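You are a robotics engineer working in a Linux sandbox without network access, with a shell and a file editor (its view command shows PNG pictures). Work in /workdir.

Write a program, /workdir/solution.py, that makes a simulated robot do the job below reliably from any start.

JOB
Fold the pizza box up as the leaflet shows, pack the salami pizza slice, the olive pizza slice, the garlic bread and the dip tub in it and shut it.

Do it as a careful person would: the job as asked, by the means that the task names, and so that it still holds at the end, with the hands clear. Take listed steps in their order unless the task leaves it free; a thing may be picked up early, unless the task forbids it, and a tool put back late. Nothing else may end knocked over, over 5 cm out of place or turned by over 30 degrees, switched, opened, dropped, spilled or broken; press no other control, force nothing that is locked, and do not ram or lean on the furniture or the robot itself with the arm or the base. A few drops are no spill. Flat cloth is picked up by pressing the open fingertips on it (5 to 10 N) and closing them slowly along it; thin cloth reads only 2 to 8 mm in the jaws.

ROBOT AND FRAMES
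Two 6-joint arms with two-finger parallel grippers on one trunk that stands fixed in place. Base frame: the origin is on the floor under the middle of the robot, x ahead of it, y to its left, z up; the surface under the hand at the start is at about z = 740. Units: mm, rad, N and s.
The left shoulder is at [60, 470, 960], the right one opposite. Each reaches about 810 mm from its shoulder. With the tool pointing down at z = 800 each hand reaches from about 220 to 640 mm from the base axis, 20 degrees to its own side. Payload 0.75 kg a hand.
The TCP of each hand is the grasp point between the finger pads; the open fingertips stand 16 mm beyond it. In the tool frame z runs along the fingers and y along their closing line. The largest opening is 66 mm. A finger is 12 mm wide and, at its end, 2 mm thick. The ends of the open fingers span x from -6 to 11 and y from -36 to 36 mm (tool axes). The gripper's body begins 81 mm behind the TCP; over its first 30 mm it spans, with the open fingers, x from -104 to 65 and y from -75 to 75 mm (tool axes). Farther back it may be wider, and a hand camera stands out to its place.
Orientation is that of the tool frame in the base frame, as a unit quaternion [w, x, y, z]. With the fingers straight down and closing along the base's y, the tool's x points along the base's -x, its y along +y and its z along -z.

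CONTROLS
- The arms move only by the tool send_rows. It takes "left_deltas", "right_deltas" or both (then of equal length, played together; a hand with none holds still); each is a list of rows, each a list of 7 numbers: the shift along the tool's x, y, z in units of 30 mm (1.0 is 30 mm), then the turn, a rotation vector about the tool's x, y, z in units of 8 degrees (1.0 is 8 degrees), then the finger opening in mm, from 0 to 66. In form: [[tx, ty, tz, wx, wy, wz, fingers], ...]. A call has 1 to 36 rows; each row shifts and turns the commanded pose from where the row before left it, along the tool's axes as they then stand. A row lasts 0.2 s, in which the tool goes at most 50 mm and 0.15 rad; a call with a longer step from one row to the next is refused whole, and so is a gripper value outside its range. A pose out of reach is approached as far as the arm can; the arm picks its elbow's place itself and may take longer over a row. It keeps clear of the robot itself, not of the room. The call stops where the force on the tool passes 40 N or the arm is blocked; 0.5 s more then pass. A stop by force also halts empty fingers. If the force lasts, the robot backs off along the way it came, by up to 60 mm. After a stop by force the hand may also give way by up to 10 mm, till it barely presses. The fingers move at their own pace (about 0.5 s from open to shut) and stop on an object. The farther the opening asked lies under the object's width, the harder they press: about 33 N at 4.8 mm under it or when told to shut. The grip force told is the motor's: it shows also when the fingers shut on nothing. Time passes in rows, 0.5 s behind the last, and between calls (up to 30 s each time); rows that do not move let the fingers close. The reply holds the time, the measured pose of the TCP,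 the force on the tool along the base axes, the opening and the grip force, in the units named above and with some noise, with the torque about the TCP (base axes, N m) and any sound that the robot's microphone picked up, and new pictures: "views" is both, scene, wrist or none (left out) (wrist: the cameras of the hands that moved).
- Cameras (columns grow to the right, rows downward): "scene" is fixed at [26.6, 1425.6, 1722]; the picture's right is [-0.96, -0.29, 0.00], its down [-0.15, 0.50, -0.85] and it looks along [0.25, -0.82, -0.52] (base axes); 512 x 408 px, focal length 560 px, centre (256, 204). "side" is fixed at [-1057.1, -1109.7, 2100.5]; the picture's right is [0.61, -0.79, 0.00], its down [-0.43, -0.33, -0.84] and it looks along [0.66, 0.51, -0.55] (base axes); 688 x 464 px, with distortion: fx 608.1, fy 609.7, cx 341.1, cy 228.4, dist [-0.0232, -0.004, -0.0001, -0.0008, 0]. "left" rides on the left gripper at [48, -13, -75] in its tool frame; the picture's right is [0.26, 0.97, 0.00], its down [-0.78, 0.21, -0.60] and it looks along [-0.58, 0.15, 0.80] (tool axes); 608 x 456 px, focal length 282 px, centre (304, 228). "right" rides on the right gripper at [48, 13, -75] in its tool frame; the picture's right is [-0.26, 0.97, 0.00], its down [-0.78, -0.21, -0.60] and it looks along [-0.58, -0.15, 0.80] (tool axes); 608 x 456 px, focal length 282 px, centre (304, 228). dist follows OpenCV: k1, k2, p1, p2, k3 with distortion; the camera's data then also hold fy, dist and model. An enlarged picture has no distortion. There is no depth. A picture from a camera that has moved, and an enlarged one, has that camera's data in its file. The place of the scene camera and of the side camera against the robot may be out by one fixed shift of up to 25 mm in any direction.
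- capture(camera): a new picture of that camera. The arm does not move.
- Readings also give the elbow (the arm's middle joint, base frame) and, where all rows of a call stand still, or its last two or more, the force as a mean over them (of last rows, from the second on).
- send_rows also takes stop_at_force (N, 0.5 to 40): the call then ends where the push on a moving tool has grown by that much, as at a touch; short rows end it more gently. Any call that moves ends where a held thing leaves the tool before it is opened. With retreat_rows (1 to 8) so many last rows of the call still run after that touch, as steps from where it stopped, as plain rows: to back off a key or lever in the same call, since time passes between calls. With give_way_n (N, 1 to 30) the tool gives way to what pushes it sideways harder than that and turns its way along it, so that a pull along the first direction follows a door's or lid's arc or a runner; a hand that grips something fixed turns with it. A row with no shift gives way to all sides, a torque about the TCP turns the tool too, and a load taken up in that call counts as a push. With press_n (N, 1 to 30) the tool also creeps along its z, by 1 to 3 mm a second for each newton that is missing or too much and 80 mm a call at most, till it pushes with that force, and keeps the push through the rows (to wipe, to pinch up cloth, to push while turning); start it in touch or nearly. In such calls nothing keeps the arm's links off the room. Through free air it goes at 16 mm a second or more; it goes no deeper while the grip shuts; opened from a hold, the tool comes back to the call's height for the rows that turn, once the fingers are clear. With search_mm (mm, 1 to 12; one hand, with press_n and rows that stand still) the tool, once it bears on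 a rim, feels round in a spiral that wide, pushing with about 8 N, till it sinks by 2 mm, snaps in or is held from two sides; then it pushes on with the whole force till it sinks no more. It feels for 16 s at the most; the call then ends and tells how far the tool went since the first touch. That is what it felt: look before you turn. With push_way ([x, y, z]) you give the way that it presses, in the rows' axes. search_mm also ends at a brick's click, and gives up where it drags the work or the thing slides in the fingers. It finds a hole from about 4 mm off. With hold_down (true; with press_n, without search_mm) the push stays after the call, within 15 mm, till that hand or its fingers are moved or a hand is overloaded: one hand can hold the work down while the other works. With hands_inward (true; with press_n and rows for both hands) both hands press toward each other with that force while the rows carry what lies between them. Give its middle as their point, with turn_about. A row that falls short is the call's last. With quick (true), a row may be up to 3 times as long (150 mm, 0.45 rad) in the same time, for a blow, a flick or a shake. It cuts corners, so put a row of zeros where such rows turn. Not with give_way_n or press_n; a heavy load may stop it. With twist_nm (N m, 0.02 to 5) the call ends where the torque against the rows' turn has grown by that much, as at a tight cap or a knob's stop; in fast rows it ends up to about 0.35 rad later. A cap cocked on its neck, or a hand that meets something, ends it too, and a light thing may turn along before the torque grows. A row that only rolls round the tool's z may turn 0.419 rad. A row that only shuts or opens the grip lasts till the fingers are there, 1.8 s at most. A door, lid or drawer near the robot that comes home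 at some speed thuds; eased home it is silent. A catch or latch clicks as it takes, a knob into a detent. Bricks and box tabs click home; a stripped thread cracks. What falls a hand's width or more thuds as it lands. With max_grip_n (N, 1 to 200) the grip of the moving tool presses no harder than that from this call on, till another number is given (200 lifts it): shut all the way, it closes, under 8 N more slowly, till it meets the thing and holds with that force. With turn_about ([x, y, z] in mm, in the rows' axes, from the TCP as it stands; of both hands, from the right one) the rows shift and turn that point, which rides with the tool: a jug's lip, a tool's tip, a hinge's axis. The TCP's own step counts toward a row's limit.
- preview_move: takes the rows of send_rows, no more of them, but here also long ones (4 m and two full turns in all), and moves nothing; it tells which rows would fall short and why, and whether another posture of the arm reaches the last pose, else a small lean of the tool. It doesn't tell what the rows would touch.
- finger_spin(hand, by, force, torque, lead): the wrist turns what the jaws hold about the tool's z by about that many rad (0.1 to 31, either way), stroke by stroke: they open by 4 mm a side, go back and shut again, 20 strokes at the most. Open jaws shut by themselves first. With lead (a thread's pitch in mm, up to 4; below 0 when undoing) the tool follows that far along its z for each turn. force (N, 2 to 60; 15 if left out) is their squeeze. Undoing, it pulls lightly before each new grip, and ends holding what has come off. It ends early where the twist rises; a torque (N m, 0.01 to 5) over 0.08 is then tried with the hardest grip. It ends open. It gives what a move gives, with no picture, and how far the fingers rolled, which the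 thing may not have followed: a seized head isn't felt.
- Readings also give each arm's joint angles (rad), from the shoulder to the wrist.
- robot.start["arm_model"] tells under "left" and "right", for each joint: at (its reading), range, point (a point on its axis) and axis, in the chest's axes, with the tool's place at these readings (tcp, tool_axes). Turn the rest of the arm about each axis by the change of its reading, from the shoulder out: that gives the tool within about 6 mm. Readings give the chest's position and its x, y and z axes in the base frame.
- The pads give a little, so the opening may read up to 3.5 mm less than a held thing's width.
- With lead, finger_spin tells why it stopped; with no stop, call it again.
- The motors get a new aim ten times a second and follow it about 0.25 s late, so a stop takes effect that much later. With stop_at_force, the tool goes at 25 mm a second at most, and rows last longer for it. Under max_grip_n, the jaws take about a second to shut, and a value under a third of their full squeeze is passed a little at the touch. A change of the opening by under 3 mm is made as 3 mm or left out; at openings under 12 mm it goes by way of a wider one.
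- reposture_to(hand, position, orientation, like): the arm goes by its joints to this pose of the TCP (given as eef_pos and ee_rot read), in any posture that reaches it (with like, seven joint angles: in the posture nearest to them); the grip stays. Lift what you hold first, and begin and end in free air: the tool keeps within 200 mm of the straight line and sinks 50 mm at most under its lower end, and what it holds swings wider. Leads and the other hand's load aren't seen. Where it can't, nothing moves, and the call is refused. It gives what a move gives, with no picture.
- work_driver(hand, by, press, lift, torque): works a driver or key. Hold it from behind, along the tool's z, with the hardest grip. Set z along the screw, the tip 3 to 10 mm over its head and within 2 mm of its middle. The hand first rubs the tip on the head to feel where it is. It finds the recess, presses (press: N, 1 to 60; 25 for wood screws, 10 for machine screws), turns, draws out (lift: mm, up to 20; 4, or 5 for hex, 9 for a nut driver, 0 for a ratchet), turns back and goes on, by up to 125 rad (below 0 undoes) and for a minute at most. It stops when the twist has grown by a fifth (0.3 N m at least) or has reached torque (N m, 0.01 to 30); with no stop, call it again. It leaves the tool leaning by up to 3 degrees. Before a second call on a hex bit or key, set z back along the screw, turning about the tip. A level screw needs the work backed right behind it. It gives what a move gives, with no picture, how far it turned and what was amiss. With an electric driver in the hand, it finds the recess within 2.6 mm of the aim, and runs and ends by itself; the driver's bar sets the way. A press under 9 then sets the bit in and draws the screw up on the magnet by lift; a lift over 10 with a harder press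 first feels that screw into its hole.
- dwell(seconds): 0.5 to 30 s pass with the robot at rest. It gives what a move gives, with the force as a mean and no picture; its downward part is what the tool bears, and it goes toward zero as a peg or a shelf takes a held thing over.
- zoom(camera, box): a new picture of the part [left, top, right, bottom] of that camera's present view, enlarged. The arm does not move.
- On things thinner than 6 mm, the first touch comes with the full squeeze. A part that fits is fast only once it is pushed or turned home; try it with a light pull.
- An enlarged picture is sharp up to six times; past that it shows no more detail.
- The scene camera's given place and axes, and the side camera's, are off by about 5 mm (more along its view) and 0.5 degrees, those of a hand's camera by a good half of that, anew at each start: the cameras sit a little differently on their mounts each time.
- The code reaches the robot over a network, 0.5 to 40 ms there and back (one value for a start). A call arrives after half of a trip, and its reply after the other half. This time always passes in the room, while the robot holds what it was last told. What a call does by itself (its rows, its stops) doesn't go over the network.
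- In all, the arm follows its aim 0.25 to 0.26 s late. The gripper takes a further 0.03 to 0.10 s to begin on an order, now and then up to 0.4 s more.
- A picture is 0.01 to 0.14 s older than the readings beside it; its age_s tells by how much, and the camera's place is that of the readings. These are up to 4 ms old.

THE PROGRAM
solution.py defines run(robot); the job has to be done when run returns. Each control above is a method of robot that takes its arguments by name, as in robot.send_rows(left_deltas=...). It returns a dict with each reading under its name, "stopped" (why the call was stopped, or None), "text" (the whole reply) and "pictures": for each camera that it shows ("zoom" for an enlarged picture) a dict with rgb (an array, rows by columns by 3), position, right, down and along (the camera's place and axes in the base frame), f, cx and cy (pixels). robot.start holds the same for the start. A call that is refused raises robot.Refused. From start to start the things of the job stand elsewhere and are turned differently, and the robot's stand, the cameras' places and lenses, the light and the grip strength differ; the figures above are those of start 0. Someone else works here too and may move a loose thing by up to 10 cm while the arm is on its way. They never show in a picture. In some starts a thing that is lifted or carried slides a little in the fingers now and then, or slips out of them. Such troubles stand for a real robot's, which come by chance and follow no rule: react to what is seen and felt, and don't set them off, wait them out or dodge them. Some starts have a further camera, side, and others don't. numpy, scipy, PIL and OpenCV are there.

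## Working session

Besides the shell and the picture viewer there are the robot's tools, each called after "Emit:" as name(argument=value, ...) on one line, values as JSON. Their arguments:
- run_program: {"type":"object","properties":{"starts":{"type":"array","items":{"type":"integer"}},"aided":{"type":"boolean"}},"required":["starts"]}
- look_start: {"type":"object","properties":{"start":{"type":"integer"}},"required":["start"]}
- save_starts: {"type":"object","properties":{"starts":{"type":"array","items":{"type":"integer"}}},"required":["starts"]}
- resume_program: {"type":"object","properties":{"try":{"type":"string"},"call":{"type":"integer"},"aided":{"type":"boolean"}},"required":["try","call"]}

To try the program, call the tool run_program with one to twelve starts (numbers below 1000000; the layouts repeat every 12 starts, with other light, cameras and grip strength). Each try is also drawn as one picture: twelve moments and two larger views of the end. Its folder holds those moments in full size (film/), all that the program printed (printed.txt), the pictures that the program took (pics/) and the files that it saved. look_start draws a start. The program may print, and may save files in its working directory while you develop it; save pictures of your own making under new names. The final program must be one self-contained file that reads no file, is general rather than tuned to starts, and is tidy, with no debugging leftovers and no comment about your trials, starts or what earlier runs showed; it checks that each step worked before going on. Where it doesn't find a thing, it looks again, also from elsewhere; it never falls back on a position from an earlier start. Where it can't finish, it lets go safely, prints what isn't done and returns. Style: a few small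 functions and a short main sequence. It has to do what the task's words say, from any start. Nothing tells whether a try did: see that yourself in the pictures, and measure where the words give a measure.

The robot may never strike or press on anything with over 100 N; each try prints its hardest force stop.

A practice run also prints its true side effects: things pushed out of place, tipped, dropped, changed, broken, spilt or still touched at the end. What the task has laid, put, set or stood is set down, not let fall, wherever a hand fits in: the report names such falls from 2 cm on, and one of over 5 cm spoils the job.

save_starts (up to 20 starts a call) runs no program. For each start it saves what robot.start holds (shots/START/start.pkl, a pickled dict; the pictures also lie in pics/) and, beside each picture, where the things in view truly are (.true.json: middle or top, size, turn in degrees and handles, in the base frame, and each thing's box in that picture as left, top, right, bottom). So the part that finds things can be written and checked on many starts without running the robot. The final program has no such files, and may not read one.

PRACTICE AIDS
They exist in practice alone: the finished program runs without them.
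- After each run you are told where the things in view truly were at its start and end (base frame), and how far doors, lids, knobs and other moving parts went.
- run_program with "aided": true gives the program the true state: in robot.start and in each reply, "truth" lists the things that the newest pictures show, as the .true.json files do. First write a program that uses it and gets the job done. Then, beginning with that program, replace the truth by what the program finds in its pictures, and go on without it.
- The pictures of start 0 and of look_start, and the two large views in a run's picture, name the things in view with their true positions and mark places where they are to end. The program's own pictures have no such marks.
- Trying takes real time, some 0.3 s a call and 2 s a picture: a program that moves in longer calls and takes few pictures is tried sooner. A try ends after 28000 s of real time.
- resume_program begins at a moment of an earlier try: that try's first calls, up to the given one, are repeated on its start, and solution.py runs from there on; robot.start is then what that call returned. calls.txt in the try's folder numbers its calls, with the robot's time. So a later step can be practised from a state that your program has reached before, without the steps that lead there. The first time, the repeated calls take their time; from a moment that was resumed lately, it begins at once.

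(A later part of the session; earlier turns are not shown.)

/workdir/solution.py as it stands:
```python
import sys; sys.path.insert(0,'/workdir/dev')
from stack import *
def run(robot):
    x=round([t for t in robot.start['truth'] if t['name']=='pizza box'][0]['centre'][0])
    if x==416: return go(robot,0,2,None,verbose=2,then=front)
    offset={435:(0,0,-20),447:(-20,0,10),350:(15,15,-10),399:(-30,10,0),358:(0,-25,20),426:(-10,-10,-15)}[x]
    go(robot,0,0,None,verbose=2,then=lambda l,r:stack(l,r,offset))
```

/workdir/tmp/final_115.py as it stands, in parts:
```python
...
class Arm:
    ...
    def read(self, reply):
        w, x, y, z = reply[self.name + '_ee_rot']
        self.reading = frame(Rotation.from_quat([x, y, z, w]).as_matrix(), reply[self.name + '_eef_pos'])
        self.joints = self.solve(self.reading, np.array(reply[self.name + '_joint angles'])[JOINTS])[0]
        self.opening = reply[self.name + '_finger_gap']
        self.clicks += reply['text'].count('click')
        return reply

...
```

```bash
cd /workdir && cp tmp/final_115.py solution.py && wc -l solution.py && python3 -c "import ast;ast.parse(open('solution.py').read());print('ok')" && wc -l src/*
```

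```text
1339 solution.py
ok
  103 src/a_core.py
   66 src/b_model.py
  165 src/c_vision.py
  164 src/d_arm.py
  101 src/e_look.py
  368 src/f_fold.py
  257 src/g_food.py
  134 src/h_steps.py
 1358 total
```

```bash
cd /workdir && sed -n 1,420p solution.py
```

```text
"""Folds the pizza box as the leaflet shows, packs the four foods in it and shuts it.

Lengths are in mm and angles in degrees, except for the joints (rad).  The box's frame has its origin under the
middle of its floor, x toward the robot ("near"), y toward the lid ("back") and z up.
"""
from collections import namedtuple
from itertools import cycle, product
from types import SimpleNamespace

import cv2
import numpy as np
from numpy.linalg import inv, norm
from scipy.optimize import least_squares
from scipy.spatial.transform import Rotation

TABLE = 740
BOARD = 752                 # top of the board that the food lies on
TABLE_EDGE = 265            # nearer to the robot than this there may be no table
BOARD_EDGE = 150            # farther to the left than this the board with the food may lie
CARD = 3                    # thickness of the card
OPEN = 66                   # widest opening of the fingers
TIP = (2, 0, 18)            # the end of the shut fingers, in the tool's frame
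X, Y, Z = np.eye(3)


class NotDone(Exception):
    """A step could not be finished."""


# ---------------------------------------------------------------- frames

def sin(degrees):
    return np.sin(np.radians(degrees))


def cos(degrees):
    return np.cos(np.radians(degrees))


def unit(v):
    return np.asarray(v, float) / norm(v, axis=-1, keepdims=True)


def rotation(vector):
    return Rotation.from_rotvec(vector, degrees=True).as_matrix()


def rotation_vector(T):
    return Rotation.from_matrix(T[:3, :3]).as_rotvec(degrees=True)


def frame(axes, origin):
    T = np.eye(4)
    T[:3, :3], T[:3, 3] = axes, origin
    return T


def shift(x=0, y=0, z=0):
    return frame(np.eye(3), (x, y, z))


def turn(axis, degrees, point=(0, 0, 0)):
    R = rotation(unit(axis) * degrees)
    return frame(R, point - R @ point)


def nudge(d):
    """The frame of a shift and a rotation vector, given as six numbers."""
    return frame(rotation(d[3:]), d[:3])


def six(T):
    return np.r_[T[:3, 3], rotation_vector(T)]


def apply(T, points):
    return np.asarray(points, float) @ T[:3, :3].T + T[:3, 3]


def on_table(x, y, yaw=180):
    return shift(x, y, TABLE) @ turn(Z, yaw)


def tool(place, along, closing, at=TIP):
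    """The tool's pose with its point `at` on `place` and the fingers pointing `along`."""
    z = unit(along)
    y = unit(closing - z * (z @ closing))
    R = np.c_[np.cross(y, z), y, z]
    return frame(R, place - R @ at)


def between(A, B, step=20, degrees=6):
    """Poses that take the fingertips straight from A to B."""
    a, b, spin = apply(A, TIP), apply(B, TIP), rotation_vector(inv(A) @ B)
    n = int(max(norm(b - a) / step, norm(spin) / degrees)) + 1
    turned = [(t, A[:3, :3] @ rotation(spin * t)) for t in ramp(0, 1, n)]
    return [frame(R, a + t * (b - a) - R @ TIP) for t, R in turned]


def ramp(start, end, n):
    return np.linspace(start, end, n + 1)[1:]


# ---------------------------------------------------------------- the shape of the box

def mirrored(half):
    return [(-x, y) for x, y in half[::-1]]


def make_panels():
    """For each panel of the flat blank: the panel it hangs on, a point and the axis of its crease, and its outline."""
    halves = {'floor': (None, (0, 0), X, [(96.5, -101.7), (96.5, 101.7)]),
              'front': ('floor', (0, -101.7), -X, [(98.2, -151.1), (98.2, -101.7)]),
              'wall top': ('front', (0, -149.6), -X, [(94.2, -156.4), (94.2, -151.1)]),
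              'inner wall': ('wall top', (0, -156.4), -X,
                             [(36, -204), (38, -207.2), (68, -207.2), (70, -204), (90.8, -204), (94, -156.4)]),
              'back': ('floor', (0, 101.7), X, [(96.8, 101.7), (96.8, 151.3)]),
              'lid': ('back', (0, 149.8), X, [(93.3, 151.3), (93.3, 344.5)]),
              'lid flap': ('lid', (0, 343), X, [(87.8, 344.5), (76, 383.5)])}
    panels = {name: (*hinge, half + mirrored(half)) for name, (*hinge, half) in halves.items()}
    side = [(96.5, -99.7), (144.8, -99.7), (144.8, 99.7), (96.5, 99.7)]
    front_ear = [(100.5, -159.5), (132.8, -159.5), (142.8, -139.5), (142.8, -99.7), (100.5, -99.7)]
    back_ear = [(100.5, 99.7), (142.8, 99.7), (142.8, 135), (132.8, 153.7), (100.5, 153.7)]
    wing = [(93.3, 156), (102, 159), (111.8, 166), (122, 181), (132.4, 200), (132.4, 321.7), (93.3, 337)]
    for s, end, place in ((1, 'near', list), (-1, 'far', mirrored)):
        panels[end + ' side'] = ('floor', (s * 96.5, 0), -s * Y, place(side))
        panels[end + ' front ear'] = (end + ' side', (0, -98.2), -X, place(front_ear))
        panels[end + ' back ear'] = (end + ' side', (0, 98.2), X, place(back_ear))
        panels[end + ' wing'] = ('lid', (s * 91.7, 0), -s * Y, place(wing))
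    return panels


def make_rims():
    """Points along the edges of both faces of each panel: place, direction and the panel's number."""
    rims = []
    for k, (*_, outline) in enumerate(PANELS.values()):
        for a, b in zip(np.array(outline), np.roll(outline, -1, 0)):
            n = int(norm(b - a) / 5)
            rims += [(*(a + (b - a) * (i + .5) / n), z, *unit(b - a), 0, k) for i in range(n) for z in (0, CARD)]
    rims = np.array(rims)
    return rims[:, :3], rims[:, 3:6], rims[:, 6].astype(int)


def make_sheet():
    """A map of the flat blank, two cells to the mm: bit k is set where panel k lies."""
    sheet = np.zeros((1600, 1600), np.int32)
    for k, (*_, outline) in enumerate(PANELS.values()):
        sheet |= cv2.fillPoly(np.zeros_like(sheet), [np.int32(np.array(outline) * 2 + 800.5)], 1 << k)
    return sheet


def panel_frames(angles):
    """Where each panel of the flat blank has gone when the creases are bent by these angles."""
    frames = {None: np.eye(4)}
    for name, (parent, point, axis, _) in PANELS.items():
        frames[name] = frames[parent] @ turn(axis, angles[name], (*point, CARD / 2))
    return {name: frames[name] for name in PANELS}


def hangs_on(name):
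    return [] if name is None else [name] + hangs_on(PANELS[name][0])


PANELS = make_panels()
RIM_POINTS, RIM_DIRECTIONS, RIM_PANELS = make_rims()
SHEET = make_sheet()
MOVED_BY = np.array([[crease in hangs_on(name) for crease in PANELS] for name in PANELS])


# ---------------------------------------------------------------- seeing the box

Fit = namedtuple('Fit', 'box angles hits misses weight')


def camera_frame(picture):
    axes = np.c_[picture['right'], picture['down'], picture['along']]
    return frame(Rotation.from_matrix(axes).as_matrix(), picture['position'])


class View:
    """A hand camera's picture.

    `tone` sorts it into brown (1), bare table (-1) and anything else (0); in `kind` only the card is left as brown.
    """

    def __init__(self, picture, camera):
        self.camera, self.f = camera, picture['f']
        self.centre = np.array([picture['cx'], picture['cy']]) - .5
        rgb = cv2.GaussianBlur(picture['rgb'].astype('f4'), (0, 0), .7) + 6
        rows, columns = np.indices(rgb.shape[:2])
        rays = np.dstack([columns - self.centre[0], rows - self.centre[1], np.full(rows.shape, self.f)])
        x, y, _ = np.moveaxis(self.on_plane(rays, TABLE), 2, 0)
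        work = rgb[(x > TABLE_EDGE) & (x < 720) & (abs(y + 100) < 550)]
        self.rgb = rgb / np.median(work[work[:, 2] >= .85 * np.percentile(work[:, 2], 96)], 0)
        warmth, bright = np.log(self.rgb[..., 0] / self.rgb[..., 2]), self.rgb.max(2)
        self.tone = np.float32((warmth > .24) & (bright > .24)) - ((warmth < .19) & (bright > .45))
        self.kind = self.tone * (y < BOARD_EDGE)

    def project(self, points):
        """Pixels of points that are given in the camera's frame."""
        return self.centre + self.f * points[..., :2] / np.maximum(points[..., 2:], 1)

    def on_plane(self, rays, height):
        """Where rays that are given in the camera's frame meet a level plane, in the robot's frame."""
        rays = rays @ self.camera[:3, :3].T
        return self.camera[:3, 3] + rays * (height - self.camera[2, 3]) / np.minimum(rays[..., 2:], -1e-6)

    def sample(self, image, pixels):
        x, y = np.float32(pixels[..., 0]), np.float32(pixels[..., 1])
        return cv2.remap(image, x, y, cv2.INTER_LINEAR)


def meets_card(frames, eye, targets):
    """Which rays from the eye through the targets meet a panel."""
    hit = np.zeros(len(targets), bool)
    for k, back in enumerate(inv(frames)):
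        start, rays = apply(back, eye), (targets - eye) @ back[:3, :3].T
        for face in (0, CARD):
            t = (face - start[2]) / (rays[:, 2] + 1e-9)
            x, y = np.clip((start[:2] + t[:, None] * rays[:, :2]) * 2 + 800.5, 0, 1599).astype(int).T
            hit |= (t > 0) & (SHEET[y, x] >> k & 1 > 0)
    return hit


def silhouette(view, box, angles):
    """Points of the box's outline as the camera would see it, the outward way at each, and their panels."""
    frames = np.array(list(panel_frames(angles).values()))
    eye = inv(box) @ view.camera
    points = np.einsum('nij,nj->ni', frames[RIM_PANELS, :3, :3], RIM_POINTS) + frames[RIM_PANELS, :3, 3]
    along = np.einsum('nij,nj->ni', frames[RIM_PANELS, :3, :3], RIM_DIRECTIONS)
    rays = points - eye[:3, 3]
    across = unit(np.cross(rays, along))
    pixel = across * norm(rays, axis=1, keepdims=True) / view.f
    hit = {k: meets_card(frames, eye[:3, 3], points + k * pixel) for k in (-5, -1, 1, 5)}
    side = np.int8(hit[-1] & hit[-5] & ~hit[1] & ~hit[5]) - np.int8(hit[1] & hit[5] & ~hit[-1] & ~hit[-5])
    keep = (side != 0) & (rays @ eye[:3, 2] > 40)
    return points[keep], (across * side[:, None])[keep], RIM_PANELS[keep]


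def search(view, box, angles, reach, swing, step):
    """The score and pose of the best place for the box within `reach` mm and `swing` degrees of the guess."""
    points, outward, _ = silhouette(view, box, angles)
    if len(points) < 20:
        return -np.inf, box
    steps = np.arange(-(reach // step), reach // step + 1) * step
    shifts = np.array([(x, y, 0) for x in steps for y in steps])
    to_camera, best = inv(view.camera) @ box, []
    for yaw in np.linspace(-swing, swing, int(swing * 3 / step) * 2 + 1):
        kinds = []
        for side in (-1, 1):
            seen = apply(to_camera @ turn(Z, yaw), points[::2] + side * step * outward[::2])
            kinds.append(view.sample(view.kind, view.project(seen + (shifts @ to_camera[:3, :3].T)[:, None])))
        scores = np.minimum(kinds[0], -kinds[1]).sum(1) - .02 * norm(shifts, axis=1)
        best.append((scores.max(), box @ shift(*shifts[scores.argmax()]) @ turn(Z, yaw)))
    return max(best, key=lambda found: found[0])


def find_edges(view, pixels, normals, reach):
    """How far along each normal the card gives way to the table (nan: nowhere), and whether that place is in view."""
    offsets = np.arange(-reach - 3, reach + 4)
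    lines = pixels[:, None] + normals[:, None] * offsets[:, None]
    kind, blue = view.sample(view.kind, lines), view.sample(view.rgb[..., 2], lines)
    rise = (blue[:, 4:-2] - blue[:, 2:-4]) / (blue[:, 6:] + .05)
    rise *= (kind[:, :-6] > .3) & (kind[:, 6:] < -.3)
    k = np.clip((rise * np.exp(-(offsets[3:-3] / reach) ** 2)).argmax(1), 1, 2 * reach - 1)
    before, top, after = (rise[np.arange(len(k)), k + i] for i in (-1, 0, 1))
    found = k - reach + np.clip(.5 * (before - after) / np.minimum(before - 2 * top + after, -1e-6), -.5, .5)
    return np.where(top > .06, found, np.nan), (abs(kind[:, [reach - 2, reach + 8]]) > .5).all(1)


def crease_levers(angles, points, gradients, panels):
    """How each measured edge moves for a degree at each crease."""
    columns = []
    for T, (_, point, axis, _) in zip(panel_frames(angles).values(), PANELS.values()):
        columns.append(np.cross(points - apply(T, (*point, CARD / 2)), gradients) @ (T[:3, :3] @ axis))
    return np.radians(np.transpose(columns)) * MOVED_BY[panels]


def refine(view, box, angles, spread, reaches):
    """Fits the box's pose and creases to the edges in the picture; `spread` tells how far each may be off."""
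    change, prior = np.zeros(len(spread)), np.diag(1 / np.square(spread))
    fit = Fit(box, angles, 0, 0, None)
    for reach in reaches:
        points, outward, panels = silhouette(view, fit.box, fit.angles)
        if len(points) < 20:
            return Fit(box, angles, 0, 0, None)
        to_camera = inv(view.camera) @ fit.box
        seen = apply(to_camera, points)
        planes = outward @ to_camera[:3, :3].T
        off, visible = find_edges(view, view.project(seen), unit(planes[:, :2]), reach)
        gradients = outward * (view.f / seen[:, 2] / norm(planes[:, :2], axis=1))[:, None]
        rows = np.c_[gradients, np.radians(np.cross(points, gradients)),
                     crease_levers(fit.angles, points, gradients, panels)][np.isfinite(off)]
        errors, step, scale = off[np.isfinite(off)], np.zeros(len(spread)), max(reach / 4, 1)
        for wide in (3, 1.5, 1):
            weights = .25 / (scale * (1 + ((errors - rows @ step) / (wide * scale)) ** 2)) ** 2
            weight = rows.T @ (rows * weights[:, None])
            step = np.linalg.solve(weight + prior, rows.T @ (weights * errors) - prior @ change)
        change += step
        hit = abs(off) < 2.5
        visible &= view.on_plane(seen, TABLE)[:, 0] > TABLE_EDGE
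        fit = Fit(fit.box @ nudge(step[:6]), dict(zip(PANELS, change[6:] + list(angles.values()))),
                  hit.sum(), (visible & ~hit).sum(), weight[:6, :6])
    return fit


def overlap(view, box, angles):
    """By how many pixels the card outweighs the table within the box's outline."""
    covered = np.zeros(view.kind.shape, np.uint8)
    for k, T in enumerate(panel_frames(angles).values()):
        pixels = view.project(apply(inv(view.camera) @ box @ T, RIM_POINTS[RIM_PANELS == k]))
        for face in (pixels[::2], pixels[1::2]):
            cv2.fillPoly(covered, [np.int32(np.clip(face, -3e3, 3e3) * 16)], 1, shift=4)
    return view.kind[covered > 0].sum()


def locate(view, box, options, reach=40, swing=8, sure=True):
    """The box near the guess, with its creases near one of the `options`, or None if the picture doesn't show it.

    With `sure` the camera's pose is trusted, so that the box is known to lie flat at the table's height.
    """
    step = 10 if sure else 20
    spread = [15, 15, *((1.2, .25, .25) if sure else (20, 4, 4)), 5]
    for name, (parent, *_) in PANELS.items():
        loose = 4 if name.endswith(' ear') and options[0][parent] > 70 else 1.5 if options[0][name] else .1
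        spread.append(20 if np.ptp([o[name] for o in options]) else loose)
    found = sorted(((*search(view, box, o, reach, swing, step), o) for o in options), key=lambda f: -f[0])
    starts = [(B, o) for _, B, o in found[:4]] + [(box, o) for *_, o in found[:2]]
    reaches = (24, 16, 10, 6, 4, 4) if sure else (40, 32, 24, 16, 10, 6, 4, 4)
    fits = [refine(view, B, o, spread, reaches) for B, o in starts]
    fits = [fit for fit in fits if fit.hits >= 40 and fit.misses < .35 * fit.hits]
    return max(fits, key=lambda fit: overlap(view, fit.box, fit.angles), default=None)


# ---------------------------------------------------------------- the arms

JOINTS = [0, 1, 3, 4, 5, 6]
SLACK = np.radians([.17, .95, .48, .14, .3, .23])       # by how much friction holds each joint back
NUDGE = np.radians(.3)                                  # how much more a joint that sticks is sent each time
PLAY = np.array([.05, .05, .4, .1, .1, .15])


class Arm:
    """One arm and its camera.  It takes and tells poses in the box's frame."""

    def __init__(self, robot, name, box):
        model, chest = robot.start['arm_model'][name], np.array(robot.start['chest position'])
        self.robot, self.name, self.box = robot, name, box
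        self.zero, self.limits = np.array(model['at'])[JOINTS], np.array(model['range'])[JOINTS].T
        self.pivots, self.axes = np.array(model['point'])[JOINTS] + chest, unit(np.array(model['axis'])[JOINTS])
        self.home = frame(Rotation.from_matrix(np.transpose(model['tool_axes'])).as_matrix(), model['tcp'] + chest)
        self.errors = np.zeros(18)      # of the joints' readings, the arm's base and the camera's mount
        self.gap, self.clicks = OPEN, 0
        self.read(robot.start)
        self.mount = inv(self.reading) @ camera_frame(robot.start['pictures'][name])
        self.start_afresh()

    def read(self, reply):
        w, x, y, z = reply[self.name + '_ee_rot']
        self.reading = frame(Rotation.from_quat([x, y, z, w]).as_matrix(), reply[self.name + '_eef_pos'])
        self.joints = self.solve(self.reading, np.array(reply[self.name + '_joint angles'])[JOINTS])[0]
        self.opening = reply[self.name + '_finger_gap']
        self.clicks += reply['text'].count('click')
        return reply

    def start_afresh(self):
        self.aimed, self.sent, self.lag, self.target = self.joints, self.joints, np.zeros(6), self.pose(self.joints)

    def chain(self, joints):
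        """The tool's pose at these joint readings, and how it moves with each of them."""
        T, pivots, axes = np.eye(4), [], []
        turns = Rotation.from_rotvec(self.axes * (joints - self.zero)[:, None]).as_matrix()
        for R, pivot, axis in zip(turns, self.pivots, self.axes):
            pivots.append(apply(T, pivot))
            axes.append(T[:3, :3] @ axis)
            T = T @ frame(R, pivot - R @ pivot)
        T = T @ self.home
        return T, np.c_[np.cross(axes, T[:3, 3] - pivots), 200 * np.array(axes)].T

    def solve(self, T, joints):
        """The joint readings for a tool pose, found from a guess, and how far they fall short."""
        for _ in range(40):
            now, J = self.chain(joints)
            miss = np.r_[T[:3, 3] - now[:3, 3], 200 * np.radians(rotation_vector(T @ inv(now)))]
            if norm(miss) < .02:
                break
            step = np.linalg.solve(J.T @ J + 4 * np.eye(6), J.T @ miss)
            joints = np.clip(joints + step * min(1, .4 / abs(step).max()), *self.limits)
        return joints, norm(miss)

    def base(self):
        return shift(*self.pivots[1]) @ nudge(self.errors[6:12]) @ shift(*-self.pivots[1])

    def pose(self, joints):
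        """Where the tool truly is, in the robot's frame."""
        return self.base() @ self.chain(joints + np.radians(self.errors[:6]))[0]

    def camera(self, joints):
        return self.pose(joints) @ nudge(self.errors[12:]) @ self.mount

    def reach(self, pose, guess):
        offsets = np.radians(self.errors[:6])
        joints, miss = self.solve(inv(self.base()) @ self.box.pose @ pose, guess + offsets)
        return joints - offsets, miss

    def posture(self, pose):
        """The joints for a pose, elbow up and wrist down, and how far they fall short."""
        x, y, _ = apply(self.box.pose @ pose, TIP) - self.pivots[1]
        waist = np.arctan2(y, x) * self.axes[0, 2]
        found = [self.reach(pose, np.array([waist, .3, 1.4, 0, 1.3, roll])) for roll in (0, -2, 2)]
        return min(found, key=lambda f: f[1] + .1 * abs(f[0][3]) + .01 * abs(f[0][5]))

    def manages(self, poses, joints):
        """Whether the arm can follow these poses from a posture, with some play left in each joint."""
        for pose in poses:
            joints, miss = self.reach(pose, joints)
            if miss > .5 or (np.minimum(joints - self.limits[0], self.limits[1] - joints) < PLAY).any():
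                return False
        return True
```

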